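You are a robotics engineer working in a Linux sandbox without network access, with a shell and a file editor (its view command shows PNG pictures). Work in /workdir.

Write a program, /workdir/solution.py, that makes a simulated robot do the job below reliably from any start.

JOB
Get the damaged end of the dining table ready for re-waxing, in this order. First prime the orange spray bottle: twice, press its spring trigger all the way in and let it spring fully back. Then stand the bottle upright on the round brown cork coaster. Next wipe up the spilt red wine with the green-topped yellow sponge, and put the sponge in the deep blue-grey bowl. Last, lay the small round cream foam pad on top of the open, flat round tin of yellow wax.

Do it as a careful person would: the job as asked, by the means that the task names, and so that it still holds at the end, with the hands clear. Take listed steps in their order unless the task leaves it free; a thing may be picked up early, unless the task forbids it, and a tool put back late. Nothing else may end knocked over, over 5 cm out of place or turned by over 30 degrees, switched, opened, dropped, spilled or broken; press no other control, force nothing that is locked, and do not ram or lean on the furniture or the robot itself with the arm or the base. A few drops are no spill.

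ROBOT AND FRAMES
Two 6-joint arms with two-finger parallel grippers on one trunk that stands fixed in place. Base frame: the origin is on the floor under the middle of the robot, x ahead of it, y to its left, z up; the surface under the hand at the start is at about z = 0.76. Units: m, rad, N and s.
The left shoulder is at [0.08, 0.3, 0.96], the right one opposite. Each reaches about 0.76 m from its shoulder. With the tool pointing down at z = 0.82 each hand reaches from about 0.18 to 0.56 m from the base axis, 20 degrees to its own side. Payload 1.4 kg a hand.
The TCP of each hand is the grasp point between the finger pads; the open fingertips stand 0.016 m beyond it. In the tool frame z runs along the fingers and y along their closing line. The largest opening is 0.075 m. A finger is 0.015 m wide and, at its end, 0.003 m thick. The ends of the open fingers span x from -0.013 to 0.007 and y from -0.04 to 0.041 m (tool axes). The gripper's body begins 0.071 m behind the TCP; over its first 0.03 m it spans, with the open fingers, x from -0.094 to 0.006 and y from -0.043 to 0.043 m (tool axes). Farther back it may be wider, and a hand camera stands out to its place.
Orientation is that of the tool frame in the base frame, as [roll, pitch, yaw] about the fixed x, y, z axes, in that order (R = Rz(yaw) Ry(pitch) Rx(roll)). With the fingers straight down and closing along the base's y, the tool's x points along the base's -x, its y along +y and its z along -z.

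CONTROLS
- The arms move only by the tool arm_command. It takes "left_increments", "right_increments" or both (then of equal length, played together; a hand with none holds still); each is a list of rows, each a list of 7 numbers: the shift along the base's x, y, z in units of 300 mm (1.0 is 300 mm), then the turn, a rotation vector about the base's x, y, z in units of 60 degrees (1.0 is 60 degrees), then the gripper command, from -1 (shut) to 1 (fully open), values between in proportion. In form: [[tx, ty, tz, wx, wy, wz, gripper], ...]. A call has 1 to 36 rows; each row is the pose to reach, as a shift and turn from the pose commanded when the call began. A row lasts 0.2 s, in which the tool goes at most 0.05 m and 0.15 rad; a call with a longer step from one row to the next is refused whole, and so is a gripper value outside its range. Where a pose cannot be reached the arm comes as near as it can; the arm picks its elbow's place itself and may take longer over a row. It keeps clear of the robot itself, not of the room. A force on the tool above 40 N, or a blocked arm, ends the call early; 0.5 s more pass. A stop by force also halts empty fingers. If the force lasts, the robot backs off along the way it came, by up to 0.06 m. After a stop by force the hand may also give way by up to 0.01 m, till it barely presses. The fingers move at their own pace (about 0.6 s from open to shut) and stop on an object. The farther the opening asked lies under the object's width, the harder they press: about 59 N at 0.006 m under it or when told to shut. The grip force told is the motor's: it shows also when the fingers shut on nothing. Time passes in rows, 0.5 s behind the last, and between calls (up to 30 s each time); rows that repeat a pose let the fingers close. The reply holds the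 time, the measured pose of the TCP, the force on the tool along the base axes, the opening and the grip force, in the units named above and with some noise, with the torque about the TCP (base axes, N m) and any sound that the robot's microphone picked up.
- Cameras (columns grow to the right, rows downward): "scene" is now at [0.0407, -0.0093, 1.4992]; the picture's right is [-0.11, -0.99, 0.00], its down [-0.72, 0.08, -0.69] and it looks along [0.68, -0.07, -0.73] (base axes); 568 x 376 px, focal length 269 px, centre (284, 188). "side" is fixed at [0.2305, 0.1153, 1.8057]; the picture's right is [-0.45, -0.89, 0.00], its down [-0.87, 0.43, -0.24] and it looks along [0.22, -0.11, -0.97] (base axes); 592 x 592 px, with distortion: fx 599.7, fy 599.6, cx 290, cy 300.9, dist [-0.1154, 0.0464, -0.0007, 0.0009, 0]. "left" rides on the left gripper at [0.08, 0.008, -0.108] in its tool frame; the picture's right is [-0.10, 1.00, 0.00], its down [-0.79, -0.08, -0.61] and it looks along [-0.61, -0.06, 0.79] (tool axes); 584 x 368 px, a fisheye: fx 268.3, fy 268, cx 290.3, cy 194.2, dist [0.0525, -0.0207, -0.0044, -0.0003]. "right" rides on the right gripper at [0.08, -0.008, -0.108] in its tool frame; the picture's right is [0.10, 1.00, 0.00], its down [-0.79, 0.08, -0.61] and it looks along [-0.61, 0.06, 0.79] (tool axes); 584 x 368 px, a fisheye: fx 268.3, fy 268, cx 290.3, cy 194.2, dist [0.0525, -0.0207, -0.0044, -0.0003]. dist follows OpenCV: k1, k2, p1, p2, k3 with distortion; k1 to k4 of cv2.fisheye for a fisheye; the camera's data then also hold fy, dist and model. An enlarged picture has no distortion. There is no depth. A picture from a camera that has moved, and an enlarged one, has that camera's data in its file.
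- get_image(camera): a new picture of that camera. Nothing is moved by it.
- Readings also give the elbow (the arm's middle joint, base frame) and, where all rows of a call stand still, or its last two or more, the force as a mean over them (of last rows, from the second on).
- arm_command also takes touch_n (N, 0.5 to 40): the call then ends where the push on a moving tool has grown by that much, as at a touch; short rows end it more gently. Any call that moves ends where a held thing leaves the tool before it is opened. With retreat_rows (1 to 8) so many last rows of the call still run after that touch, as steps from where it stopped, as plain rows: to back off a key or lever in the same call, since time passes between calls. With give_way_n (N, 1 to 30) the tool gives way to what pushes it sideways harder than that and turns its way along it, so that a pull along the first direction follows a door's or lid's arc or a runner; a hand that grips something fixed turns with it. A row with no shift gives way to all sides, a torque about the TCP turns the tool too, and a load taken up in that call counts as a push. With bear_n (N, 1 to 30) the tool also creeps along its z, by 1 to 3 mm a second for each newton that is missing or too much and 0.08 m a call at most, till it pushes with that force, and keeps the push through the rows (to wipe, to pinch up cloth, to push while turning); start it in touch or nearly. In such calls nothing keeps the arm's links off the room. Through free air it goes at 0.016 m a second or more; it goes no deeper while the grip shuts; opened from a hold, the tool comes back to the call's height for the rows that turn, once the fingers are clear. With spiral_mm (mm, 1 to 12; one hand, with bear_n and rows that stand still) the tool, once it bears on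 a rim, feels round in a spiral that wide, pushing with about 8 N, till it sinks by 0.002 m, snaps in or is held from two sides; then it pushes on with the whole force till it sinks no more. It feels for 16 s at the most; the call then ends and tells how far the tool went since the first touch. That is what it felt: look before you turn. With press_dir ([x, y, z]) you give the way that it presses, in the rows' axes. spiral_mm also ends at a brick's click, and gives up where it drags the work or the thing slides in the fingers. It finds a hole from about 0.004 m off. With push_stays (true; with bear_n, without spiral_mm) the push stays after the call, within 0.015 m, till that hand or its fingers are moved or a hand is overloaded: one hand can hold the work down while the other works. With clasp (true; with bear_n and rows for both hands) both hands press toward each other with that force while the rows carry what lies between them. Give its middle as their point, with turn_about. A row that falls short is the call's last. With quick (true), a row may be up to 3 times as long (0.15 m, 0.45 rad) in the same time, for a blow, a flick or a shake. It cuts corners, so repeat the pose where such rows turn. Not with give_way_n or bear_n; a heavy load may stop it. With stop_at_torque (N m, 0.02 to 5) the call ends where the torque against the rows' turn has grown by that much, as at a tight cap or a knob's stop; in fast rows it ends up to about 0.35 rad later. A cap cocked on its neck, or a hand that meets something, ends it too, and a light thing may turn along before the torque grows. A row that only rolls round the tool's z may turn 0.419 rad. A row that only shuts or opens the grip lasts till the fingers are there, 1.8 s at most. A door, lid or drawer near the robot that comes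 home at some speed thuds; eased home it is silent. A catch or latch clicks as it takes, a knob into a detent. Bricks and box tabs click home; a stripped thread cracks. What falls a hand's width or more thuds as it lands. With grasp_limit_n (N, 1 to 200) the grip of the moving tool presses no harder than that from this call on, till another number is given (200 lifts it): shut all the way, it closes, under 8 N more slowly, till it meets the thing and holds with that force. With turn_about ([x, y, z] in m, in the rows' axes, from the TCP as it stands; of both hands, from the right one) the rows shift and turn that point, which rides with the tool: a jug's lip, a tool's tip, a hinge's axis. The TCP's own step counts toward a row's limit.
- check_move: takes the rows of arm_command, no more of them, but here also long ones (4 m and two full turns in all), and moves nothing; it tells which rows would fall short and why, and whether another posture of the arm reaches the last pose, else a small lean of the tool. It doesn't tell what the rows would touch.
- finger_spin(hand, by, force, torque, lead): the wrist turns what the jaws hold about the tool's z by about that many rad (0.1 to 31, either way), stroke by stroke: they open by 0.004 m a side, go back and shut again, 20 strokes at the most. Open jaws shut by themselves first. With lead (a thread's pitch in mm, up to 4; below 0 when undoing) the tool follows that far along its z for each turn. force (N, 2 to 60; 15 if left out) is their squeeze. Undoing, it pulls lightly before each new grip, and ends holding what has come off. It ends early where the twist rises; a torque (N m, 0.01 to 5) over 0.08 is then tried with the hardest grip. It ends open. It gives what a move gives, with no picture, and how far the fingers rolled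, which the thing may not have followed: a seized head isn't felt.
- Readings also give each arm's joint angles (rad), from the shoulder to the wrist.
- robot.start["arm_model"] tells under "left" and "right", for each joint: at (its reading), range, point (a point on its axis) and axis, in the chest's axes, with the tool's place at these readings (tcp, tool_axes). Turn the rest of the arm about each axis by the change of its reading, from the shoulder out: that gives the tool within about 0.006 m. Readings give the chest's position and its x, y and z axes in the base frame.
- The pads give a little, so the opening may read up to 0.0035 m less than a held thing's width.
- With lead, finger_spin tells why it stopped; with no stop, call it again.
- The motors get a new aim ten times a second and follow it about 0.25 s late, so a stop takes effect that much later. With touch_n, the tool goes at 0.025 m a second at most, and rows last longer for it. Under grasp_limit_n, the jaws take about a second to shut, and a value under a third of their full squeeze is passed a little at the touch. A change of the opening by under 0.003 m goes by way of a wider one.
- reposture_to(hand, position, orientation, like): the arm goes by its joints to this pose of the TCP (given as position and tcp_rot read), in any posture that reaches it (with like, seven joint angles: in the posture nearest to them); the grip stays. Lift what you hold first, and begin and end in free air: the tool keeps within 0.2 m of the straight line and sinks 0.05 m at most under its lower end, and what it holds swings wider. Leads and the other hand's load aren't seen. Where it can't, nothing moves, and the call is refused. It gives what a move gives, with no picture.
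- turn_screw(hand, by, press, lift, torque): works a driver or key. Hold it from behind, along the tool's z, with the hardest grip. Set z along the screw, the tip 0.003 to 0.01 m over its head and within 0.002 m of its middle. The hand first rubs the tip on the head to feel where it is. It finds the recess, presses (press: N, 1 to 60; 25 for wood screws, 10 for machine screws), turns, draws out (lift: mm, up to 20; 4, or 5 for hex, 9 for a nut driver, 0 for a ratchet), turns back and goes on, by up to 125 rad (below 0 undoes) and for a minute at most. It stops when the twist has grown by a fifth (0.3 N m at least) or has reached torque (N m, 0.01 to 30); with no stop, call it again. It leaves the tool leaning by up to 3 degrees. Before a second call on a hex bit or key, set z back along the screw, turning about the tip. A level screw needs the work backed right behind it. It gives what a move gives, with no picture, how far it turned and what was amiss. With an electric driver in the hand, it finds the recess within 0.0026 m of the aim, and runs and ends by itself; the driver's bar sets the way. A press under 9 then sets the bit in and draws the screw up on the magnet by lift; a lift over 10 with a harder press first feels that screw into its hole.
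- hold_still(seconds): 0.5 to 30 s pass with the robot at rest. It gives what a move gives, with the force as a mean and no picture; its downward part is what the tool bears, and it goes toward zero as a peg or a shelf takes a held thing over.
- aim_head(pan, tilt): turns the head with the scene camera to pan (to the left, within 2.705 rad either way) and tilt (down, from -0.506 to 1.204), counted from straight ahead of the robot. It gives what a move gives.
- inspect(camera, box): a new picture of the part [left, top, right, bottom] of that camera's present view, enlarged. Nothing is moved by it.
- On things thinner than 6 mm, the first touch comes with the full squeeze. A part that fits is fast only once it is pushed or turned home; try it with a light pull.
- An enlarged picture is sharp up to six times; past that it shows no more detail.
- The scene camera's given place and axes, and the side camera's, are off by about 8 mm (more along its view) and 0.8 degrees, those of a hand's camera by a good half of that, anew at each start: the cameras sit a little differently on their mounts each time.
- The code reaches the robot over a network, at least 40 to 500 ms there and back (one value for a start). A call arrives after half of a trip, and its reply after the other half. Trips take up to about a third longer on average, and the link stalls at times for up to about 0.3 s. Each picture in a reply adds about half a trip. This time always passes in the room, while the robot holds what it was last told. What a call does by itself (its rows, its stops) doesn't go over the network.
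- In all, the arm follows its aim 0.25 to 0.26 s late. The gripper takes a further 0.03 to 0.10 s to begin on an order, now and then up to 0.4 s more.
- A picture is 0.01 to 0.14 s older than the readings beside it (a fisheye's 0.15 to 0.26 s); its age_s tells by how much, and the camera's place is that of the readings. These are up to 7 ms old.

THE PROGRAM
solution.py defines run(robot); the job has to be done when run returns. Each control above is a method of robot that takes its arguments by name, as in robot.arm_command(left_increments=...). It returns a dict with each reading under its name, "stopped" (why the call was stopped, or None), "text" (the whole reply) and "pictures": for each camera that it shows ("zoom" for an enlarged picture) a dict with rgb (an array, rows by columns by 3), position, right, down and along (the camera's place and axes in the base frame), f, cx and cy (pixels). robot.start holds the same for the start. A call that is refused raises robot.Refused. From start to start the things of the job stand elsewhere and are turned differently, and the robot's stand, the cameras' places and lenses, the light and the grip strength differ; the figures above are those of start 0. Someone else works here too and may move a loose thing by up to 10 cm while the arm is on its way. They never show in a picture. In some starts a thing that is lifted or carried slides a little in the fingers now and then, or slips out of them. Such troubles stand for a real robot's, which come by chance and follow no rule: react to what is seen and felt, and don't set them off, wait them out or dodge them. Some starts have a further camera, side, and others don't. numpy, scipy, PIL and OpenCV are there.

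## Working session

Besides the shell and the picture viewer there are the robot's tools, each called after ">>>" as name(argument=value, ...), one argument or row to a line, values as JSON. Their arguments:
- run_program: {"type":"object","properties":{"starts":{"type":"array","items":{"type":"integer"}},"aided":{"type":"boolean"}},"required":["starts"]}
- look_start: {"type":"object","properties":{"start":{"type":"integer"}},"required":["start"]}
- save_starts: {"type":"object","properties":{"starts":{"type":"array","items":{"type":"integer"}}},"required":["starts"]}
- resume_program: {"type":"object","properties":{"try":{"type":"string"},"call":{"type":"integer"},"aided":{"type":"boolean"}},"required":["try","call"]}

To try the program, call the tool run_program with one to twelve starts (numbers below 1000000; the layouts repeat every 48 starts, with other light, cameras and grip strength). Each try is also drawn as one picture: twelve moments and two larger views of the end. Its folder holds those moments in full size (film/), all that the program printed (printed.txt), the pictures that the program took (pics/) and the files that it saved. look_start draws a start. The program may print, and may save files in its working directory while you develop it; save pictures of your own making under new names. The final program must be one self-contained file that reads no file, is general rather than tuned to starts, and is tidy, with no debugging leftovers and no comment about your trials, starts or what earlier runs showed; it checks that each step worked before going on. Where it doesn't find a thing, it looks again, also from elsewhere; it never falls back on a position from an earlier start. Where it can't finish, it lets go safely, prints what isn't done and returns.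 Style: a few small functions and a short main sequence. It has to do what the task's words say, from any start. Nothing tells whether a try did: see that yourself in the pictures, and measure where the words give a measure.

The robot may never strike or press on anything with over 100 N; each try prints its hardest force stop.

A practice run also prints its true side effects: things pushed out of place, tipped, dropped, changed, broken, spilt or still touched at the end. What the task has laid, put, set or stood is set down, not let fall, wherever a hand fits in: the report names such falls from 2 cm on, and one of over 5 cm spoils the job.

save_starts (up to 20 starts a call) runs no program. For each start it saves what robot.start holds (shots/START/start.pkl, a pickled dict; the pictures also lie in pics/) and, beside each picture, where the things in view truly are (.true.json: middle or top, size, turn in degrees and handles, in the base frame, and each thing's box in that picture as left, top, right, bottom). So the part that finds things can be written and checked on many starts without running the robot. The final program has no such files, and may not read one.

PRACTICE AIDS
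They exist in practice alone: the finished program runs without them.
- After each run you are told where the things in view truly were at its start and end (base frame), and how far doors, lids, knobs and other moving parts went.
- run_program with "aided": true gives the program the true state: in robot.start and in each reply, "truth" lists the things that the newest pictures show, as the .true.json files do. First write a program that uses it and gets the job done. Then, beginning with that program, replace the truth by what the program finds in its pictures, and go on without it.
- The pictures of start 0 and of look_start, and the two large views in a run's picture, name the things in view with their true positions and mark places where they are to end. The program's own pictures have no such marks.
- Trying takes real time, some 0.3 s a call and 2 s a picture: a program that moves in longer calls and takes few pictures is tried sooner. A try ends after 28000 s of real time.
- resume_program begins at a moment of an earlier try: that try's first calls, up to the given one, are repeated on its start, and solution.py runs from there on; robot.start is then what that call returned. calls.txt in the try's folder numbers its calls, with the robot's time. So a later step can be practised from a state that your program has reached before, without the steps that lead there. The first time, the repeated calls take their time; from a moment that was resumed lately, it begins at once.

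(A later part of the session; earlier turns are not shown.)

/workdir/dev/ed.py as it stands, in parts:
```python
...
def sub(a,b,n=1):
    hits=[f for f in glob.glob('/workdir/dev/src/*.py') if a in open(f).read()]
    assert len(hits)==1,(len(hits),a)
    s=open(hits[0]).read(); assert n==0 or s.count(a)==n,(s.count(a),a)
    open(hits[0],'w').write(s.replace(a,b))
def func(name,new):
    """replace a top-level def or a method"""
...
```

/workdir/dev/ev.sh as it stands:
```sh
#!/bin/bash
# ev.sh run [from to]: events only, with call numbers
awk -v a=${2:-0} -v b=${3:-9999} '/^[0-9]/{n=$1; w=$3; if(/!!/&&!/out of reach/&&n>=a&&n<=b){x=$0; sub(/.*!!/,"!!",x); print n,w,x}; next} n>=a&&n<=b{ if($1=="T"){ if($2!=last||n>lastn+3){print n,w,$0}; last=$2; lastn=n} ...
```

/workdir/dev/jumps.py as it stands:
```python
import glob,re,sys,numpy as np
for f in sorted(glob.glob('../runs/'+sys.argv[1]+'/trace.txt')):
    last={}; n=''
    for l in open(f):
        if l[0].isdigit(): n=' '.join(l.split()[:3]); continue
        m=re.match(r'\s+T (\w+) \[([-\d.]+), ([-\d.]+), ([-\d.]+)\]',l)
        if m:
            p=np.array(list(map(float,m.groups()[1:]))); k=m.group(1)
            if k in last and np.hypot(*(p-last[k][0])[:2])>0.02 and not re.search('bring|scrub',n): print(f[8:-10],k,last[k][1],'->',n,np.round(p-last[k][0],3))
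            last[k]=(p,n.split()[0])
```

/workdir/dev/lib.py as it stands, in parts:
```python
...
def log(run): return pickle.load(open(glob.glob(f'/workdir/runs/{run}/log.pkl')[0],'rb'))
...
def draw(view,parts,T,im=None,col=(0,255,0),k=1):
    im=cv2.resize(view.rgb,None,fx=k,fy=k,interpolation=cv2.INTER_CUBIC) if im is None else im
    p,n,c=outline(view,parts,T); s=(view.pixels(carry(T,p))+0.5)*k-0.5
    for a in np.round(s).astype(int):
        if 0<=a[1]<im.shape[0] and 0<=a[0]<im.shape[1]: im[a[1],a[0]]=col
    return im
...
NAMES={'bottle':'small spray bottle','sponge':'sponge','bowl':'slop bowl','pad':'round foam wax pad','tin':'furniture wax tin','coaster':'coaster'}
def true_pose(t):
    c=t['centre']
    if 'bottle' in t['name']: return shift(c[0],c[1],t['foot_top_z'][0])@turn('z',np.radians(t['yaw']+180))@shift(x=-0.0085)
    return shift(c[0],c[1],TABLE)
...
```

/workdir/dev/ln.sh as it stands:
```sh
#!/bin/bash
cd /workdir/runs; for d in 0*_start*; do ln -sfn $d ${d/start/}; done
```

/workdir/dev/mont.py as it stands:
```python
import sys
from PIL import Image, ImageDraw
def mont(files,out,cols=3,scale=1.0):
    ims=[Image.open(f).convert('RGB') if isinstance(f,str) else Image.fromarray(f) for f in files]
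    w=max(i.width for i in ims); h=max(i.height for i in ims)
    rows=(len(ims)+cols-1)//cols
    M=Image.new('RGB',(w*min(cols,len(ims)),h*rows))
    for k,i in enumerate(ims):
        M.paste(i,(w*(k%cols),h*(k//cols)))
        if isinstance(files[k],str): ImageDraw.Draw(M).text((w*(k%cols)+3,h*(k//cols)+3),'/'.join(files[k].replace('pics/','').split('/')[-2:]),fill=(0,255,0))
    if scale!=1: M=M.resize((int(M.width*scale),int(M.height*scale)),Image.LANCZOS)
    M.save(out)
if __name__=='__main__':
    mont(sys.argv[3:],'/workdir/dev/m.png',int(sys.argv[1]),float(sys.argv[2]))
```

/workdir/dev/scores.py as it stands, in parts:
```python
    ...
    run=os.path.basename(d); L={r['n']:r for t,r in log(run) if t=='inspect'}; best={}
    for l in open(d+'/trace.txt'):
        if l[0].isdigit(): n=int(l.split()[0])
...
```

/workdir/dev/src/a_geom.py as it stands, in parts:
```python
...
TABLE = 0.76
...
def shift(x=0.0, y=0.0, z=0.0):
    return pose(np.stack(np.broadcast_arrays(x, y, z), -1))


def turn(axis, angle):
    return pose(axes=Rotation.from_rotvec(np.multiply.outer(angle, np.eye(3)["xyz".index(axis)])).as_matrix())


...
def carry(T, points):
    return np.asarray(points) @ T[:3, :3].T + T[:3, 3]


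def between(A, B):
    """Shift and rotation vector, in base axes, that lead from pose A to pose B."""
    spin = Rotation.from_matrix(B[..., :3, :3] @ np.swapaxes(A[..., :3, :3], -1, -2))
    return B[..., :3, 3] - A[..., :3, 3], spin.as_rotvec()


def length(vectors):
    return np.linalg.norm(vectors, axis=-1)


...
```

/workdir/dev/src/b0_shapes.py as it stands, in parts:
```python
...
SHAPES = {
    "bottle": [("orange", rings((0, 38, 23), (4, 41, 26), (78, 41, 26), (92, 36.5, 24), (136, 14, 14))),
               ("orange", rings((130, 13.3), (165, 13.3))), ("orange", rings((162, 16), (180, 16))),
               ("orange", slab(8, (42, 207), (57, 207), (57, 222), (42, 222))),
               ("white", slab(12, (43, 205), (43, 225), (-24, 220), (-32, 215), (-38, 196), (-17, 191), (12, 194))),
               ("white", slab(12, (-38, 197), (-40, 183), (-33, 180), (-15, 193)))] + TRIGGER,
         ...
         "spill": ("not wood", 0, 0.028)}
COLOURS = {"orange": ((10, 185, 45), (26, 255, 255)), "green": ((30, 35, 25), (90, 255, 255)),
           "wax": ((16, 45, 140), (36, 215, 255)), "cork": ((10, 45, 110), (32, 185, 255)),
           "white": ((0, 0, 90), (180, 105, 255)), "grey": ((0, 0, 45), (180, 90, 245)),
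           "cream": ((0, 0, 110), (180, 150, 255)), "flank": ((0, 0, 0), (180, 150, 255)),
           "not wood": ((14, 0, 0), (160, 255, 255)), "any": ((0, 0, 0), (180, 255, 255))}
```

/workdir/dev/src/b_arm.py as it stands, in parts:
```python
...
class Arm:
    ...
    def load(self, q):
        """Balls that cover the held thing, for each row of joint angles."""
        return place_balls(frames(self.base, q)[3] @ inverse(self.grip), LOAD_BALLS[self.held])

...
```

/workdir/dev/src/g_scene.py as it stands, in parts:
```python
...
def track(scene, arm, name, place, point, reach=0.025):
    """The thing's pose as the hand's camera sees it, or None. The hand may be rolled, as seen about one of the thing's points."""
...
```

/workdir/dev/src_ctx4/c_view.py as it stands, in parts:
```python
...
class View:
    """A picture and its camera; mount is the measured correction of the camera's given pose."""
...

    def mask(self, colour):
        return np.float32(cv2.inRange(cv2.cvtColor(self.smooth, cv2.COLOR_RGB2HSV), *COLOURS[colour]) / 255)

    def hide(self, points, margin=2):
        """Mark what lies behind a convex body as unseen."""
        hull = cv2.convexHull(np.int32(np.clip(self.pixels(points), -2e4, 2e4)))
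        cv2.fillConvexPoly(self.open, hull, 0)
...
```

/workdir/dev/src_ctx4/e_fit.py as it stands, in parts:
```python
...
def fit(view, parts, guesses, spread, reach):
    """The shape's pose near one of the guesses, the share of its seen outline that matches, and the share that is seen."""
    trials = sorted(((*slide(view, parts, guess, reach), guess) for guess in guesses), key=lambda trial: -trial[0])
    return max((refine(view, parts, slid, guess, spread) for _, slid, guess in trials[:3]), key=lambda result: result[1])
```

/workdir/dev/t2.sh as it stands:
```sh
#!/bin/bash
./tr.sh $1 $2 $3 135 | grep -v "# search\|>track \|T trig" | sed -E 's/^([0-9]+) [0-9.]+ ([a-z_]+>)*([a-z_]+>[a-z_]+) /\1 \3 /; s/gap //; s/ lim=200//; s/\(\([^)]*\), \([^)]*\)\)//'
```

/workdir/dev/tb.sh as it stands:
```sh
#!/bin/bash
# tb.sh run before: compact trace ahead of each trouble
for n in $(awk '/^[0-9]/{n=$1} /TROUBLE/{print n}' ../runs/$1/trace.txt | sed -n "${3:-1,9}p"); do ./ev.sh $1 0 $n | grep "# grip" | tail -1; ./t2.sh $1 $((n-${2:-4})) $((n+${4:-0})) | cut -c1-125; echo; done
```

>>> run_program(
  starts=[166,167,168,169,170,171,172,173],
  aided=true,
)

```text
start 166: the program ran to its end; ended at 351 s after 225 calls; force stops 0; side effects: none; picture: runs/020_start166/film.png
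truly, at the start (base frame, m): small spray bottle trigger middle [0.273, 0.138, 0.94], turned to -0.0 degrees (shut 0.0, open 20.0); small spray bottle middle [0.253, 0.115, 0.872], turned -131.0 degrees; coaster top [0.441, 0.266, 0.766], turned -35.0 degrees; sponge middle [0.485, -0.066, 0.776]; slop bowl middle [0.588, -0.189, 0.803], turned 62.0 degrees; round foam wax pad middle [0.664, 0.084, 0.772]; furniture wax tin middle [0.653, 0.261, 0.771], turned -115.0 degrees; coaster middle [0.441, 0.266, 0.763], turned -35.0 degrees; water jug middle [0.53, 0.474, 0.865], turned 65.0 degrees; wax tin lid middle [0.742, -0.276, 0.764], turned -135.0 degrees; soup bowl middle [0.757, 0.474, 0.783], turned -95.0 degrees; pepper mill middle [0.718, -0.018, 0.85], turned -135.0 degrees; soup spoon middle [0.764, 0.141, 0.769], turned -43.0 degrees
truly, at the end (base frame, m): small spray bottle trigger middle [0.411, 0.299, 0.946], turned to -0.0 degrees (shut 0.0, open 20.0); small spray bottle middle [0.425, 0.272, 0.878], turned -61.0 degrees; sponge middle [0.59, -0.19, 0.796]; slop bowl middle [0.588, -0.189, 0.803], turned 62.0 degrees; round foam wax pad middle [0.657, 0.259, 0.792]; furniture wax tin middle [0.653, 0.261, 0.771], turned -115.0 degrees
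truly, parts that move: small spray bottle trigger turns from 0 (shut) to 20 (open) degrees: -0 at the start, -0 to 20 on the way, -0 at the end; remote off button slides from 0 (shut) to 2 (open) mm: -0 at the start, -0 to -0 on the way, -0 at the end; remote dim button slides from 0 (shut) to 2 (open) mm: -0 at the start, -0 to -0 on the way, -0 at the end
The job is done.

start 167: the program ran to its end; ended at 395 s after 232 calls; force stops 0; side effects: none; picture: runs/020_start167/film.png
truly, at the start (base frame, m): small spray bottle trigger middle [0.533, 0.182, 0.94], turned to -0.0 degrees (shut 0.0, open 20.0); small spray bottle middle [0.503, 0.173, 0.872], turned -164.0 degrees; coaster top [0.66, 0.267, 0.766], turned -107.0 degrees; sponge middle [0.431, -0.074, 0.776]; slop bowl middle [0.506, -0.278, 0.803], turned 0.0 degrees; round foam wax pad middle [0.696, -0.088, 0.772]; furniture wax tin middle [0.64, 0.036, 0.771], turned -103.0 degrees; wax tin lid middle [0.48, -0.42, 0.764], turned 180.0 degrees; pepper mill middle [0.645, -0.22, 0.85], turned -180.0 degrees; coaster middle [0.66, 0.267, 0.763], turned -107.0 degrees; butter dish lid middle [0.665, -0.4, 0.796], turned -90.0 degrees; butter dish middle [0.665, -0.4, 0.768], turned -90.0 degrees; salt shaker middle [0.705, -0.24, 0.804], turned -180.0 degrees; remote off button middle [0.8, -0.358, 0.77], slid to -0.0 (shut 0.0, open 0.002); remote dim button middle [0.8, -0.381, 0.77], slid to -0.0 (shut 0.0, open 0.002); candle remote middle [0.8, -0.38, 0.764], turned -180.0 degrees
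truly, at the end (base frame, m): small spray bottle trigger middle [0.701, 0.266, 0.946], turned to -0.0 degrees (shut 0.0, open 20.0); small spray bottle middle [0.671, 0.266, 0.878], turned -179.0 degrees; coaster top [0.66, 0.267, 0.766], turned -107.0 degrees; sponge middle [0.518, -0.285, 0.802]; slop bowl middle [0.506, -0.278, 0.803], turned 0.0 degrees; round foam wax pad middle [0.634, 0.038, 0.792]; furniture wax tin middle [0.64, 0.036, 0.771], turned -103.0 degrees
truly, parts that move: small spray bottle trigger turns from 0 (shut) to 20 (open) degrees: -0 at the start, -0 to 20 on the way, -0 at the end; remote off button slides from 0 (shut) to 2 (open) mm: -0 at the start, -0 to -0 on the way, -0 at the end; remote dim button slides from 0 (shut) to 2 (open) mm: -0 at the start, -0 to -0 on the way, -0 at the end
Trying to prime the bottle: the trigger did not go all the way in
The job is done.

start 168: the program ran to its end; ended at 725 s after 328 calls; force stops 0; side effects: none; picture: runs/020_start168/film.png
truly, at the start (base frame, m): small spray bottle trigger middle [0.368, 0.199, 0.94], turned to -0.0 degrees (shut 0.0, open 20.0); small spray bottle middle [0.38, 0.227, 0.872], turned 67.0 degrees; coaster top [0.526, 0.249, 0.766], turned -160.0 degrees; sponge middle [0.307, -0.034, 0.776]; slop bowl middle [0.368, -0.167, 0.803], turned -86.0 degrees; round foam wax pad middle [0.558, -0.064, 0.772]; furniture wax tin middle [0.716, 0.081, 0.771], turned -19.0 degrees; coaster middle [0.526, 0.249, 0.763], turned -160.0 degrees; wax tin lid middle [0.38, -0.37, 0.764], turned 180.0 degrees; butter dish lid middle [0.565, -0.35, 0.796], turned -90.0 degrees; pepper mill middle [0.545, -0.17, 0.85], turned -180.0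 degrees; butter dish middle [0.565, -0.35, 0.768], turned -90.0 degrees; salt shaker middle [0.605, -0.19, 0.804], turned -180.0 degrees; water jug middle [0.76, 0.31, 0.865], turned 20.0 degrees; remote off button middle [0.7, -0.308, 0.77], slid to -0.0 (shut 0.0, open 0.002); remote dim button middle [0.7, -0.331, 0.77], slid to -0.0 (shut 0.0, open 0.002)
truly, at the end (base frame, m): small spray bottle trigger middle [0.488, 0.239, 0.946], turned to -0.0 degrees (shut 0.0, open 20.0); small spray bottle middle [0.515, 0.252, 0.878], turned 27.0 degrees; coaster top [0.527, 0.249, 0.766], turned -160.0 degrees; sponge middle [0.372, -0.165, 0.797]; slop bowl middle [0.368, -0.167, 0.803], turned -86.0 degrees; round foam wax pad middle [0.715, 0.086, 0.792]; furniture wax tin middle [0.716, 0.081, 0.771], turned -19.0 degrees
truly, parts that move: small spray bottle trigger turns from 0 (shut) to 20 (open) degrees: -0 at the start, -0 to 20 on the way, -0 at the end; remote off button slides from 0 (shut) to 2 (open) mm: -0 at the start, -0 to -0 on the way, -0 at the end; remote dim button slides from 0 (shut) to 2 (open) mm: -0 at the start, -0 to -0 on the way, -0 at the end; remote on button slides from 0 (shut) to 2 (open) mm: -0 at the start, -0 to -0 on the way, -0 at the end
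Trying to stand the bottle on the coaster: stopped in row 2 (right hand): the arm was blocked; the commanded pose is now the measured one
Trying to stand the bottle on the coaster: the bottle did not come to rest in the middle of the coaster
The job is done.

start 169: the program ran to its end; ended at 386 s after 231 calls; force stops 0; side effects: none; picture: runs/020_start169/film.png
truly, at the start (base frame, m): small spray bottle trigger middle [0.435, 0.189, 0.94], turned to -0.0 degrees (shut 0.0, open 20.0); small spray bottle middle [0.449, 0.216, 0.872], turned 63.0 degrees; coaster top [0.587, 0.163, 0.766], turned -70.0 degrees; sponge middle [0.432, -0.076, 0.776]; slop bowl middle [0.403, -0.274, 0.803], turned 2.0 degrees; round foam wax pad middle [0.611, -0.133, 0.772]; furniture wax tin middle [0.722, 0.023, 0.771], turned 175.0 degrees; wax tin lid middle [0.43, -0.42, 0.764], turned 180.0 degrees; pepper mill middle [0.595, -0.22, 0.85], turned -180.0 degrees; butter dish lid middle [0.615, -0.4, 0.796], turned -90.0 degrees; butter dish middle [0.615, -0.4, 0.768], turned -90.0 degrees; salt shaker middle [0.655, -0.24, 0.804], turned -180.0 degrees; coaster middle [0.587, 0.163, 0.763], turned -70.0 degrees; candle remote middle [0.75, -0.38, 0.764], turned -180.0 degrees; soup spoon middle [0.74, -0.14, 0.769], turned -88.0 degrees; soup spoon middle [0.8, -0.14, 0.769], turned -90.0 degrees
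truly, at the end (base frame, m): small spray bottle trigger middle [0.544, 0.153, 0.946], turned to -0.0 degrees (shut 0.0, open 20.0); small spray bottle middle [0.574, 0.154, 0.878], turned 1.0 degrees; coaster top [0.587, 0.163, 0.766], turned -70.0 degrees; sponge middle [0.407, -0.276, 0.797]; slop bowl middle [0.403, -0.274, 0.803], turned 2.0 degrees; round foam wax pad middle [0.721, 0.024, 0.792]; furniture wax tin middle [0.722, 0.023, 0.771], turned 175.0 degrees
truly, parts that move: small spray bottle trigger turns from 0 (shut) to 20 (open) degrees: -0 at the start, -0 to 20 on the way, -0 at the end; remote off button slides from 0 (shut) to 2 (open) mm: -0 at the start, -0 to -0 on the way, -0 at the end; remote dim button slides from 0 (shut) to 2 (open) mm: -0 at the start, -0 to -0 on the way, -0 at the end
The job is done.

start 170: the program ran to its end; ended at 575 s after 286 calls; force stops 0; side effects: none; picture: runs/020_start170/film.png
truly, at the start (base frame, m): small spray bottle trigger middle [0.459, 0.246, 0.94], turned to -0.0 degrees (shut 0.0, open 20.0); small spray bottle middle [0.455, 0.215, 0.872], turned -98.0 degrees; coaster top [0.644, 0.229, 0.766], turned 92.0 degrees; sponge middle [0.52, -0.102, 0.776]; slop bowl middle [0.435, -0.291, 0.803], turned 166.0 degrees; round foam wax pad middle [0.696, -0.184, 0.772]; furniture wax tin middle [0.608, 0.006, 0.771], turned 81.0 degrees; wax tin lid middle [0.48, -0.47, 0.764], turned 180.0 degrees; pepper mill middle [0.645, -0.27, 0.85], turned -180.0 degrees; salt shaker middle [0.705, -0.29, 0.804], turned -180.0 degrees; butter dish lid middle [0.665, -0.45, 0.796], turned -90.0 degrees; butter dish middle [0.665, -0.45, 0.768], turned -90.0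 degrees; coaster middle [0.644, 0.229, 0.763], turned 92.0 degrees; soup spoon middle [0.79, -0.19, 0.769], turned -88.0 degrees; remote off button middle [0.8, -0.408, 0.77], slid to -0.0 (shut 0.0, open 0.002); remote dim button middle [0.8, -0.431, 0.77], slid to -0.0 (shut 0.0, open 0.002)
truly, at the end (base frame, m): small spray bottle trigger middle [0.682, 0.235, 0.946], turned to -0.0 degrees (shut 0.0, open 20.0); small spray bottle middle [0.652, 0.226, 0.878], turned -164.0 degrees; coaster top [0.644, 0.229, 0.766], turned 92.0 degrees; sponge middle [0.434, -0.289, 0.796]; slop bowl middle [0.435, -0.291, 0.803], turned 166.0 degrees; round foam wax pad middle [0.607, 0.006, 0.792]; furniture wax tin middle [0.608, 0.006, 0.771], turned 81.0 degrees
truly, parts that move: small spray bottle trigger turns from 0 (shut) to 20 (open) degrees: -0 at the start, -0 to 20 on the way, -0 at the end; remote off button slides from 0 (shut) to 2 (open) mm: -0 at the start, -0 to -0 on the way, -0 at the end; remote dim button slides from 0 (shut) to 2 (open) mm: -0 at the start, -0 to -0 on the way, -0 at the end
Trying to prime the bottle: the bottle is no longer where it was seen
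Trying to prime the bottle: the bottle is no longer where it was seen
Trying to prime the bottle: the bottle is no longer where it was seen
The job is done.

start 171: the program ran to its end; ended at 346 s after 206 calls; force stops 0; side effects: none; picture: runs/020_start171/film.png
truly, at the start (base frame, m): small spray bottle trigger middle [0.454, 0.184, 0.94], turned to -0.0 degrees (shut 0.0, open 20.0); small spray bottle middle [0.446, 0.214, 0.872], turned 105.0 degrees; coaster top [0.581, 0.305, 0.766], turned -83.0 degrees; sponge middle [0.372, -0.026, 0.776]; slop bowl middle [0.345, -0.201, 0.803], turned -26.0 degrees; round foam wax pad middle [0.608, -0.087, 0.772]; furniture wax tin middle [0.685, 0.13, 0.771], turned -122.0 degrees; wax tin lid middle [0.38, -0.37, 0.764], turned 180.0 degrees; butter dish lid middle [0.565, -0.35, 0.796], turned -90.0 degrees; pepper mill middle [0.545, -0.17, 0.85], turned -180.0 degrees; butter dish middle [0.565, -0.35, 0.768], turned -90.0 degrees; salt shaker middle [0.605, -0.19, 0.804], turned -180.0 degrees; coaster middle [0.581, 0.305, 0.763], turned -83.0 degrees; remote off button middle [0.7, -0.308, 0.77], slid to -0.0 (shut 0.0, open 0.002); remote dim button middle [0.7, -0.331, 0.77], slid to -0.0 (shut 0.0, open 0.002); candle remote middle [0.7, -0.33, 0.764], turned -180.0 degrees
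truly, at the end (base frame, m): small spray bottle trigger middle [0.6, 0.279, 0.946], turned to -0.0 degrees (shut 0.0, open 20.0); small spray bottle middle [0.578, 0.3, 0.878], turned 136.0 degrees; coaster top [0.581, 0.305, 0.766], turned -83.0 degrees; sponge middle [0.346, -0.202, 0.796]; slop bowl middle [0.345, -0.201, 0.803], turned -26.0 degrees; round foam wax pad middle [0.681, 0.133, 0.792]; furniture wax tin middle [0.685, 0.13, 0.771], turned -122.0 degrees
truly, parts that move: small spray bottle trigger turns from 0 (shut) to 20 (open) degrees: -0 at the start, -0 to 20 on the way, -0 at the end; remote off button slides from 0 (shut) to 2 (open) mm: -0 at the start, -0 to -0 on the way, -0 at the end; remote dim button slides from 0 (shut) to 2 (open) mm: -0 at the start, -0 to -0 on the way, -0 at the end; remote on button slides from 0 (shut) to 2 (open) mm: -0 at the start, -0 to -0 on the way, -0 at the end
The job is done.

start 172: the program ran to its end; ended at 455 s after 245 calls; force stops 0; side effects: none; picture: runs/020_start172/film.png
truly, at the start (base frame, m): small spray bottle trigger middle [0.513, 0.277, 0.94], turned to -0.0 degrees (shut 0.0, open 20.0); small spray bottle middle [0.517, 0.247, 0.872], turned -83.0 degrees; coaster top [0.634, 0.303, 0.766], turned -75.0 degrees; sponge middle [0.481, -0.027, 0.776]; slop bowl middle [0.457, -0.183, 0.803], turned -12.0 degrees; round foam wax pad middle [0.649, 0.015, 0.772]; furniture wax tin middle [0.664, 0.152, 0.771], turned -138.0 degrees; wax tin lid middle [0.48, -0.37, 0.764], turned 180.0 degrees; pepper mill middle [0.645, -0.17, 0.85], turned -180.0 degrees; butter dish lid middle [0.665, -0.35, 0.796], turned -90.0 degrees; butter dish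 middle [0.665, -0.35, 0.768], turned -90.0 degrees; salt shaker middle [0.705, -0.19, 0.804], turned -180.0 degrees; remote off button middle [0.8, -0.308, 0.77], slid to -0.0 (shut 0.0, open 0.002); remote dim button middle [0.8, -0.331, 0.77], slid to -0.0 (shut 0.0, open 0.002); candle remote middle [0.8, -0.33, 0.764], turned -180.0 degrees; remote on button middle [0.8, -0.353, 0.77], slid to -0.0 (shut 0.0, open 0.002)
truly, at the end (base frame, m): small spray bottle trigger middle [0.597, 0.321, 0.946], turned to -0.0 degrees (shut 0.0, open 20.0); small spray bottle middle [0.624, 0.306, 0.878], turned -29.0 degrees; coaster top [0.634, 0.303, 0.766], turned -75.0 degrees; sponge middle [0.461, -0.182, 0.797]; slop bowl middle [0.457, -0.183, 0.803], turned -12.0 degrees; round foam wax pad middle [0.668, 0.151, 0.792]; furniture wax tin middle [0.664, 0.152, 0.771], turned -138.0 degrees
truly, parts that move: small spray bottle trigger turns from 0 (shut) to 20 (open) degrees: -0 at the start, -0 to 20 on the way, -0 at the end; remote off button slides from 0 (shut) to 2 (open) mm: -0 at the start, -0 to -0 on the way, -0 at the end; remote dim button slides from 0 (shut) to 2 (open) mm: -0 at the start, -0 to -0 on the way, -0 at the end; remote on button slides from 0 (shut) to 2 (open) mm: -0 at the start, -0 to -0 on the way, -0 at the end
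Trying to prime the bottle: the bottle is no longer where it was seen
Trying to stand the bottle on the coaster: the bottle is not held well
The job is done.

start 173: the program ran to its end; ended at 446 s after 240 calls; force stops 0; side effects: none; picture: runs/020_start173/film.png
truly, at the start (base frame, m): small spray bottle trigger middle [0.388, 0.166, 0.94], turned to -0.0 degrees (shut 0.0, open 20.0); small spray bottle middle [0.406, 0.191, 0.872], turned 54.0 degrees; coaster top [0.573, 0.108, 0.766], turned 52.0 degrees; sponge middle [0.453, -0.07, 0.776]; slop bowl middle [0.432, -0.26, 0.803], turned 4.0 degrees; round foam wax pad middle [0.601, -0.144, 0.772]; furniture wax tin middle [0.612, -0.045, 0.771], turned -91.0 degrees; wax tin lid middle [0.43, -0.42, 0.764], turned 180.0 degrees; pepper mill middle [0.595, -0.22, 0.85], turned -180.0 degrees; butter dish lid middle [0.615, -0.4, 0.796], turned -90.0 degrees; butter dish middle [0.615, -0.4, 0.768], turned -90.0 degrees; salt shaker middle [0.655, -0.24, 0.804], turned -180.0 degrees; coaster middle [0.573, 0.108, 0.763], turned 52.0 degrees; candle remote middle [0.75, -0.38, 0.764], turned -180.0 degrees; soup spoon middle [0.74, -0.14, 0.769], turned -88.0 degrees; water jug middle [0.81, 0.26, 0.865], turned 20.0 degrees
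truly, at the end (base frame, m): small spray bottle trigger middle [0.532, 0.122, 0.946], turned to -0.0 degrees (shut 0.0, open 20.0); small spray bottle middle [0.563, 0.121, 0.878], turned -2.0 degrees; coaster top [0.573, 0.108, 0.766], turned 52.0 degrees; sponge middle [0.434, -0.26, 0.796]; slop bowl middle [0.432, -0.26, 0.803], turned 4.0 degrees; round foam wax pad middle [0.613, -0.046, 0.792]; furniture wax tin middle [0.612, -0.045, 0.771], turned -91.0 degrees
truly, parts that move: small spray bottle trigger turns from 0 (shut) to 20 (open) degrees: -0 at the start, -0 to 20 on the way, -0 at the end
The job is done.
```

```bash
cd /workdir/dev; ./ln.sh; ./ev.sh 020_167 0 100; echo; ./ev.sh 020_170 0 150; echo; ./ev.sh 020_172 0 75; echo; ./tb.sh 020_168 5 1,2 1; python3 jumps.py '020_start*'
```

```text
36 # spill [.477 .061 .76] 3591 .661
39 # direct [.558 1.096]
39 # grip bottle left 14 [[.06 .549 1.793 .434 .855 -1.927]]
44 # track bottle [-.002 -.001 .003] [-2. -3. -1.] .686 .927
49 # track bottle [-.001 . .001] [-. -. .] .726 .907
52 prime_bottle>press>jaws !! stopped in row 2 (left hand): the held thing left the tool; the commanded pose is now the measured o
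52 prime_bottle>press>jaws T bot [.522, .168, .874] 177.0 2
54 # press .028 True
56 prime_bottle>press>jaws T bot [.526, .171, .872] 177.0 0
58 # press .028 False
67 # TROUBLE the trigger did not go all the way in
70 # direct [1.003 .031]
70 # grip bottle right 3 [[.578 1.219 1.091 -.89 -.958 .034]]
75 # track bottle [.012 .002 -.012] [-1. 5. 3.] .778 .529
79 # track bottle [. -.007 -.002] [-1. -1. -2.] .69 .497
83 prime_bottle>press>jaws !! ['heard: click']
83 prime_bottle>press>jaws T bot [.536, .174, .872] 177.0 0
84 # press .052 True
86 prime_bottle>press>jaws T bot [.533, .173, .872] 176.0 0
100 # at home bottle .163

36 # spill [.471 .012 .76] 3599 .661
39 # direct [inf .838]
39 # grip bottle right 11 [[1.164 1.298 .827 -.554 1.287 .09]]
44 # track bottle [-.009 .008 .004] [7. -1. 7.] .254 .562
44 # TROUBLE the bottle is no longer where it was seen
51 # direct [inf .933]
51 # grip bottle right 11 [[1.164 1.311 .801 -.541 1.299 .09]]
56 # track bottle [-.011 .007 .004] [7. -1. 7.] .238 .528
56 # TROUBLE the bottle is no longer where it was seen
63 # direct [inf .931]
63 # grip bottle right 11 [[1.164 1.311 .801 -.542 1.299 .09]]
68 # track bottle [-.009 .008 .004] [7. -1. 7.] .276 .561
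75 # track bottle [. -.001 .003] [-1. . .] .257 .543
75 # TROUBLE the bottle is no longer where it was seen
82 # direct [inf .846]
82 # grip bottle right 11 [[1.164 1.299 .825 -.553 1.288 .09]]
87 # track bottle [-.011 .008 .006] [7. -1. 7.] .28 .578
93 # track bottle [.003 -.001 .003] [-1. . .] .304 .557
94 close_in>settle>line T bot [.455, .215, .872] -96.0 0
97 prime_bottle>press>jaws !! ['heard: click']
97 prime_bottle>press>jaws T bot [.46, .218, .874] -100.0 3
98 # press .051 True
100 prime_bottle>press>jaws T bot [.458, .222, .873] -100.0 1
101 prime_bottle>press>jaws !! ['heard: click']
101 prime_bottle>press>jaws T bot [.462, .223, .875] -107.0 5
102 # press .047 True
104 prime_bottle>press>jaws T bot [.458, .225, .874] -104.0 3
118 # at home bottle .19
121 # direct [3.982 inf]
121 # relay 1.414 [.453 .22 .76]
124 # direct [2.963 .2]
124 # grip bottle right 37 [[.826 .931 .832 .404 -.472 -.299]]
129 # track bottle [-.004 .011 .017] [-1. -. 1.] .919 .634
132 # track bottle [-. .001 -.] [2. -. -.] .957 .592
134 reach_for>pick_up>jaws T bot [.455, .231, .872] -101.0 0
143 # bring .451 [[1.012 .905 .884 .362 .419 .26]] [-.004 .012 .017]

37 # spill [.472 .113 .76] 3620 .672
40 # direct [.863 inf]
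40 # grip bottle left 10 [[-.227 .425 2.535 -1.297 -.357 .058]]
44 # track bottle [-.011 .001 .006] [-3. -1. -3.] .25 .557
44 # TROUBLE the bottle is no longer where it was seen
50 # direct [.854 inf]
50 # grip bottle left 10 [[-.231 .426 2.534 -1.295 -.37 .057]]
54 # track bottle [-.011 .001 .007] [-3. -1. -3.] .283 .557
59 # track bottle [.002 -.001 .003] [1. -. .] .279 .532
60 close_in>settle>line T bot [.517, .247, .872] -82.0 0
64 prime_bottle>press>jaws !! ['heard: click']
64 prime_bottle>press>jaws T bot [.516, .255, .874] -80.0 3
65 # press .049 True
67 prime_bottle>press>jaws T bot [.514, .26, .873] -80.0 0
68 prime_bottle>press>jaws !! ['heard: click']
68 prime_bottle>press>jaws T bot [.513, .262, .875] -80.0 5
69 # press .049 True
71 prime_bottle>press>jaws T bot [.513, .265, .874] -80.0 3

123 # grip bottle right 102 [[.489 .259 2.244 -.726 -.551 -.108]]
132 pick_up>jaws R n2 d[. -. .] p[.449 .01 .981] F[-3. -2.7 .8] .0238/54.5
 T bot [.447, -.004, .873] 58.0 0
134 pick_up>line R n13 d[5.9 3.3 80.5] p[.447 .008 1.001] F[-1.1 -.4 -8.9] .0238/54.7 
 T bot [.44, -.009, .889] 58.0 3
135 settle>line R n3 d[1.6 2.3 18.8] p[.45 .011 1.016] F[-.2 -1.1 -9.2] .0238/55.3 
 T bot [.446, -.004, .904] 58.0 1
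 # bring 1.653 [[.892 .994 .999 -.247 .105 .019]] [-.001 .008 .014]
 # travel 49 4.117 -.005 .065
136 bring>travel R n35 d[70.2 234.9 -11.6] p[.523 .245 1.009] F[5.6 5.4 -2.9] .0238/55.4 
 T bot [.522, .228, .892] 45.0 3
137 settle>line R n2 d[-1.2 11.8 12.2] p[.52 .255 .994] F[-.9 -.6 -.7] .0238/55.2 !! stopped in row 2 (right hand)
 T bot [.515, .233, .881] 45.0 5
 # TROUBLE stopped in row 2 (right hand): the arm was blocked; the commanded pose is now the measured one
 # bring 2.803 [[.74 1.064 .889 -.204 .213 .038]] [-.001 .008 .014]
 # travel 0 .441 -.002 .06
138 bring>travel R n14 d[102.9 -86.8 70.7] p[.62 .17 1.015] F[-4.5 -4.3 -4.7] .0238/54.7 
 T bot [.616, .161, .899] 31.0 3

153 # grip bottle left 92 [[-.429 .752 1.103 .515 -.799 -.635]]
 # at home bottle .017
 # TROUBLE the bottle did not come to rest in the middle of the coaster

020_start166 spo 158 -> 160 260.1 set_down>settle>line [ 0.025  0.005 -0.086]
```

```bash
cd /workdir/dev; cat trk.py; python3 trk.py 2 020_170:44,93 020_172:44 019_163:45
```

```text
exec(open('/workdir/dev/lib.py').read())
# trk.py cols run:n,n  -> overlays of tracked poses (green seen, red guess), hidden parts darkened
ims=[]
for a in sys.argv[2:]:
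    run,ns=a.split(':'); L=log(run); M=[r for t,r in L if t=='mounts'][0]
    for n in ns.split(','):
        i=[i for i,(t,r) in enumerate(L) if t=='track' and L[i-1][1]['n']>=int(n)][0]
        name,side,place,seen,op=L[i][1]; v=View(L[i-1][1]['pictures'][side],M[1+(side=='right')])
        im=np.uint8(v.rgb*(0.7+0.3*op[...,None])+(1-op[...,None])*[0,0,50]); draw(v,SHAPES[name],place,im,(255,0,0)); draw(v,SHAPES[name],seen,im); c=v.pixels(carry(seen,[0,0,BLOBS[name][1]])).astype(int); ims.append(im[:,100:484] if name in ("bottle","bowl","sponge") else cv2.resize(cv2.getRectSubPix(im,(190,150),(int(c[0]),int(c[1]))),None,fx=1.6,fy=1.6,interpolation=0))
mont(ims,'/workdir/dev/m1.png',int(sys.argv[1]),1)
```

View /workdir/dev/m1.png

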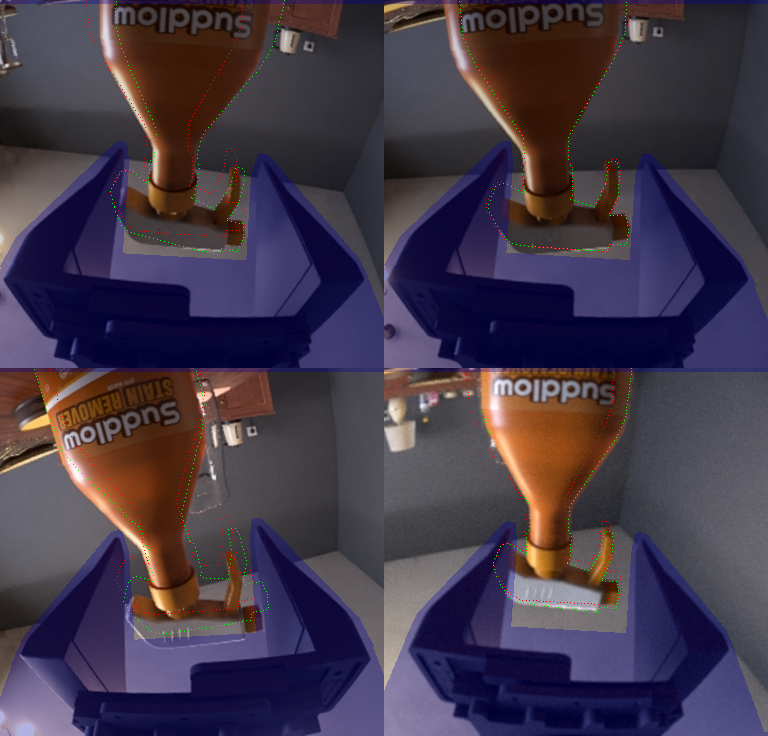

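```bash
cd /workdir/dev; cat > t.py <<'EOF'
from lib import *
ims=[]
for run,n,pts in (('020_170',44,[(80,90),(78,160),(74,195),(136,200),(90,235)]),('020_172',44,[(50,130),(68,185),(74,215),(132,215),(90,258)])):
    L=log(run); r=[r for t,r in L if isinstance(r,dict) and r.get('n')==n][0]; v=View(list(r['pictures'].values())[0])
    h=cv2.cvtColor(v.smooth,cv2.COLOR_RGB2HSV); print([h[y,x+200].tolist() for x,y in pts])
    ims.append(np.uint8(np.dstack([v.mask('orange')*255,v.rgb[...,1],v.mask('white')*200]))[:,100:484])
mont(ims,'m.png',2,0.8)
EOF
python3 t.py; cat retrk.py
```

```text
[[10, 217, 61], [9, 202, 58], [12, 197, 66], [14, 208, 70], [170, 22, 69]]
[[11, 216, 104], [8, 199, 68], [9, 211, 41], [13, 175, 124], [177, 21, 111]]
exec(open('lib.py').read())
import os
name=sys.argv[1]; ims=[]
for d in sorted(sum((glob.glob('../runs/'+a) for a in sys.argv[2:]),[])):
    run=os.path.basename(d); L=log(run); M=[r for t,r in L if t=='mounts'][0]; k=0
    for i,(t,r) in enumerate(L):
        if t=='track' and r[0]==name:
            k+=1
            if k%2==0: continue
            _,side,place,seen,op=r; v=View(L[i-1][1]['pictures'][side],M[1+(side=='right')]); v.open=op
            S,m,sh=fit(v,SHAPES[name],[place],[0.015, 0.015, 0.006, 0.04, 0.04, 0.04 if name in ("bottle", "sponge") else 0.001],0.025)
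            im=v.rgb.copy(); draw(v,SHAPES[name],S,im); c=v.pixels(carry(S,[0,0,BLOBS[name][1]])).astype(int)
            im=cv2.getRectSubPix(im,(150,120),(int(c[0]),int(c[1]))); cv2.putText(im,'%.2f'%m,(3,14),0,0.45,(0,255,255)); ims.append(im)
mont(ims,'m.png',10,1)
```

View /workdir/dev/m.png

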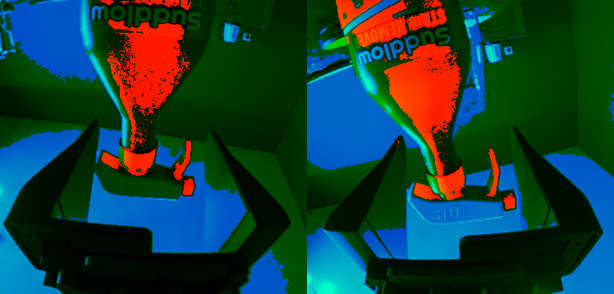

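```bash
cd /workdir/dev; cat > trkset.py <<'EOF'
from lib import *
import os
D=[]
for d in sorted(sum((glob.glob('../runs/'+a) for a in sys.argv[1:]),[])):
    run=os.path.basename(d); L=log(run); M=[r for t,r in L if t=='mounts'][0]
    for i,(t,r) in enumerate(L):
        if t=='track':
            name,side,place,seen,op=r; c=L[i-1][1]
            D.append(dict(run=run.replace('start',''),n=c['n'],name=name,pic=c['pictures'][side],mount=M[1+(side=='right')],open=np.uint8(op),place=place,seen=seen,pinch='pick_up' not in c['stack'] and name=='bottle'))
pickle.dump(D,open('trkset.pkl','wb')); print(len(D))
EOF
python3 trkset.py '017_start*' '019_start*' '020_start*'
cat > trkev.py <<'EOF'
from lib import *
import multiprocessing as mp
D=[d for d in pickle.load(open('trkset.pkl','rb')) if d['name'] in sys.argv[1].split(',')]
class A: side='x'; aim=0; play=lambda s,x:0
def go(a):
    i,moved=a; d=D[i]; v=View(d['pic'],d['mount']); v.open=np.float32(d['open'])
    out=[]
    import lib; lib.dbg=lambda *a: out.append(a); lib.keep=lambda t,x: out.append(x[3])
    S=type('S',(),{'view':lambda s,c:v})(); place=d['place']
    second=i and D[i-1]['run']==d['run'] and D[i-1]['name']==d['name'] and d['n']-D[i-1]['n']<10
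    if moved:
        rng=np.random.default_rng(i); a=rng.uniform(0,7); place=shift(*(rng.uniform(0.05,0.1)*np.array([np.cos(a),np.sin(a)])))@d['seen']
    point=np.array([0,0,0.19 if d['name']=='bottle' else 0.02])
    lib.track(S,A(),d['name'],place,point,0.01 if second and not moved else 0.025)
    return out[0][-2],length(carry(out[1],point)-carry(d['seen'],point)),out[1]
with mp.Pool(2) as p:
    R=p.map(go,[(i,0) for i in range(len(D))]); F=p.map(go,[(i,1) for i in range(0,len(D))])
for key in sorted({(d['name'],d['pinch']) for d in D}):
    I=[i for i,d in enumerate(D) if (d['name'],d['pinch'])==key]
    print(key,len(I),'low',np.sort([R[i][0] for i in I])[:8].round(2),'median %.2f'%np.median([R[i][0] for i in I]),'false',np.sort([F[i][0] for i in I if F[i][1]>0.015])[-10:].round(2))
    print('   changed',[(D[i]['run'],D[i]['n'],round(R[i][1]*1000)) for i in I if R[i][1]>0.003])
ims=[]
for i in sorted(range(len(D)),key=lambda i:R[i][0]-20*R[i][1])[:6]:
    d=D[i]; v=View(d['pic'],d['mount']); im=v.rgb.copy(); draw(v,SHAPES[d['name']],d['seen'],im,(255,0,0)); draw(v,SHAPES[d['name']],R[i][2],im); im=im[:300,130:454].copy(); cv2.putText(im,'%s:%d %.2f'%(d['run'],d['n'],R[i][0]),(3,290),0,0.5,(0,255,255)); ims.append(im)
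mont(ims,'m.png',3,1)
EOF
export OMP_NUM_THREADS=1 OPENBLAS_NUM_THREADS=1; time python3 trkev.py bottle,pad,sponge,tin,bowl
```

```text
292
('bottle', False) 74 low [0.48 0.51 0.58 0.6  0.6  0.62 0.63 0.65] median 0.79 false [0.41 0.41 0.44 0.45 0.47 0.48 0.49 0.51 0.52 0.63]
   changed []
('bottle', True) 55 low [0.24 0.25 0.26 0.27 0.27 0.28 0.29 0.3 ] median 0.64 false [0.25 0.25 0.32 0.32 0.32 0.32 0.33 0.33 0.37 0.54]
   changed [('019_145', 46, 3), ('020_170', 56, 3), ('020_172', 59, 3)]
('bowl', False) 24 low [0.84 0.84 0.86 0.86 0.87 0.87 0.88 0.9 ] median 0.96 false [0.18 0.19 0.2  0.21 0.22 0.23 0.26 0.27 0.28 0.46]
   changed []
('pad', False) 62 low [0.52 0.55 0.59 0.61 0.62 0.64 0.66 0.66] median 0.74 false [0.58 0.6  0.62 0.63 0.66 0.66 0.71 0.77 0.77 0.78]
   changed []
('sponge', False) 48 low [0.43 0.44 0.45 0.46 0.57 0.6  0.62 0.87] median 0.97 false [0.25 0.25 0.25 0.26 0.3  0.34 0.34 0.34 0.41 0.73]
   changed []
('tin', False) 29 low [0.   0.   0.   0.36 0.36 0.57 0.67 0.76] median 0.91 false [0.18 0.21 0.23 0.26 0.28 0.28 0.31 0.42 0.45 0.97]
   changed []
real	1m14.709s
user	2m16.474s
sys	0m5.296s
```

```bash
cd /workdir/dev; export OMP_NUM_THREADS=1 OPENBLAS_NUM_THREADS=1; cp src/c_view.py c_view.bak; python3 - <<'EOF'
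from ed import *
func("mask",'''
    def mask(self, colour):
        """In what share of the colour's ranges (hue, saturation, value) each pixel lies."""
        hsv, limits = cv2.cvtColor(self.smooth, cv2.COLOR_RGB2HSV), np.reshape(COLOURS[colour], (-1, 2, 3))
        return np.float32(np.mean([cv2.inRange(hsv, *pair) for pair in limits], 0) / 255)
''')
sub('"orange": ((10, 185, 45), (26, 255, 255))','"orange": ((10, 185, 45), (26, 255, 255), (7, 150, 25), (26, 255, 255))')
EOF
python3 trkev.py bottle; sed -i 's/(7, 150, 25)/(6, 120, 25)/' src/b0_shapes.py; python3 trkev.py bottle
```

```text
('bottle', False) 74 low [0.61 0.62 0.65 0.65 0.66 0.68 0.68 0.68] median 0.83 false [0.43 0.43 0.44 0.48 0.48 0.49 0.5  0.5  0.54 0.59]
   changed [('017_151', 85, 3), ('020_173', 51, 4)]
('bottle', True) 55 low [0.46 0.49 0.52 0.56 0.59 0.61 0.61 0.62] median 0.78 false [0.32 0.32 0.33 0.34 0.36 0.37 0.37 0.43 0.44 0.5 ]
   changed [('017_151', 47, 3), ('017_151', 51, 4), ('017_158', 45, 8), ('017_158', 48, 5), ('019_145', 46, 4), ('020_170', 44, 9), ('020_170', 56, 10), ('020_170', 68, 8), ('020_170', 75, 6), ('020_170', 87, 8), ('020_170', 93, 5), ('020_172', 44, 9), ('020_172', 54, 7), ('020_172', 59, 7)]
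('bottle', False) 74 low [0.63 0.66 0.66 0.67 0.67 0.69 0.69 0.71] median 0.83 false [0.46 0.46 0.47 0.47 0.48 0.48 0.48 0.5  0.51 0.58]
   changed [('020_173', 51, 3)]
('bottle', True) 55 low [0.56 0.61 0.62 0.62 0.64 0.67 0.68 0.68] median 0.84 false [0.32 0.33 0.35 0.4  0.41 0.43 0.43 0.44 0.48 0.52]
   changed [('017_151', 51, 4), ('017_158', 45, 10), ('017_158', 48, 9), ('019_145', 46, 4), ('020_170', 44, 7), ('020_170', 56, 9), ('020_170', 68, 8), ('020_170', 75, 5), ('020_170', 87, 9), ('020_170', 93, 4), ('020_172', 44, 10), ('020_172', 54, 10), ('020_172', 59, 12)]
```

View /workdir/dev/m.png

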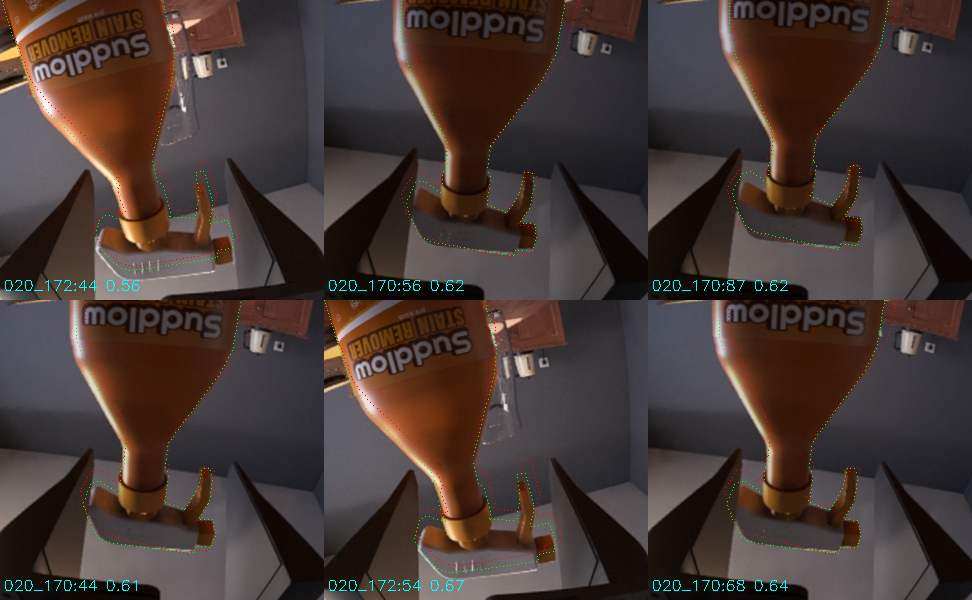

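```bash
cd /workdir/dev; export OMP_NUM_THREADS=1 OPENBLAS_NUM_THREADS=1; cat > bsearch.py <<'EOF'
from lib import *
import lib, multiprocessing as mp, os
def go(d):
    L=log(os.path.basename(d)); M=[r for t,r in L if t=='mounts'][0]; out=[]
    n=0; S={}
    for l in open(d+'/trace.txt'):
        if l[0].isdigit(): n=int(l.split()[0])
        elif '# search bottle' in l or '# spill' in l: S[n]=np.array(l[l.index('[')+1:l.index(']')].split(),float)
    for t,r in L:
        if t=='inspect' and r['n'] in S:
            v=View(r['pictures']['zoom'],M[0]); p=S[r['n']]
            T=[true_pose(x) for x in r['truth'] if x['name']==NAMES['bottle']]
            T=T[0] if T else shift(9)
            row=[]
            for c in (COL[:2],COL):
                lib.COLOURS['orange']=c
                P,m,s=fit(v,SHAPES['bottle'],shift(*p[:2],T[2,3] if T[0,3]<5 else TABLE)@turn('z',np.arange(24)*np.pi/12),[.03,.03,.002,.005,.005,.4],0.04)
                a,b=between(T,P); row+=[m,length(a)*1000,np.degrees(length(b))]
            out.append(row)
    return out
COL=COLOURS['orange']
with mp.Pool(2) as p: R=np.vstack(p.map(go,sorted(glob.glob('../runs/019_start*')+glob.glob('../runs/020_start*'))))
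true=(R[:,1]<20)|(R[:,4]<20)
for k in (0,3): print('true',true.sum(),np.sort(R[true,k])[:6].round(2),'mm',np.sort(R[true,k+1])[-5:].round(),'deg',np.sort(R[true,k+2])[-8:].round(),np.median(R[true,k+2]).round(1),'false',np.sort(R[~true,k])[-6:].round(2))
EOF
time python3 bsearch.py
```

```text
true 140 [0.57 0.57 0.57 0.58 0.58 0.58] mm [3. 3. 3. 3. 4.] deg [1. 2. 2. 2. 2. 2. 2. 5.] 0.5 false [0.15 0.15 0.15 0.17 0.18 0.24]
true 140 [0.59 0.64 0.64 0.65 0.65 0.65] mm [3. 3. 3. 3. 3.] deg [1. 2. 2. 2. 2. 2. 2. 2.] 0.5 false [0.2  0.21 0.22 0.23 0.28 0.32]
real	3m32.311s
user	5m51.198s
sys	0m38.127s
```

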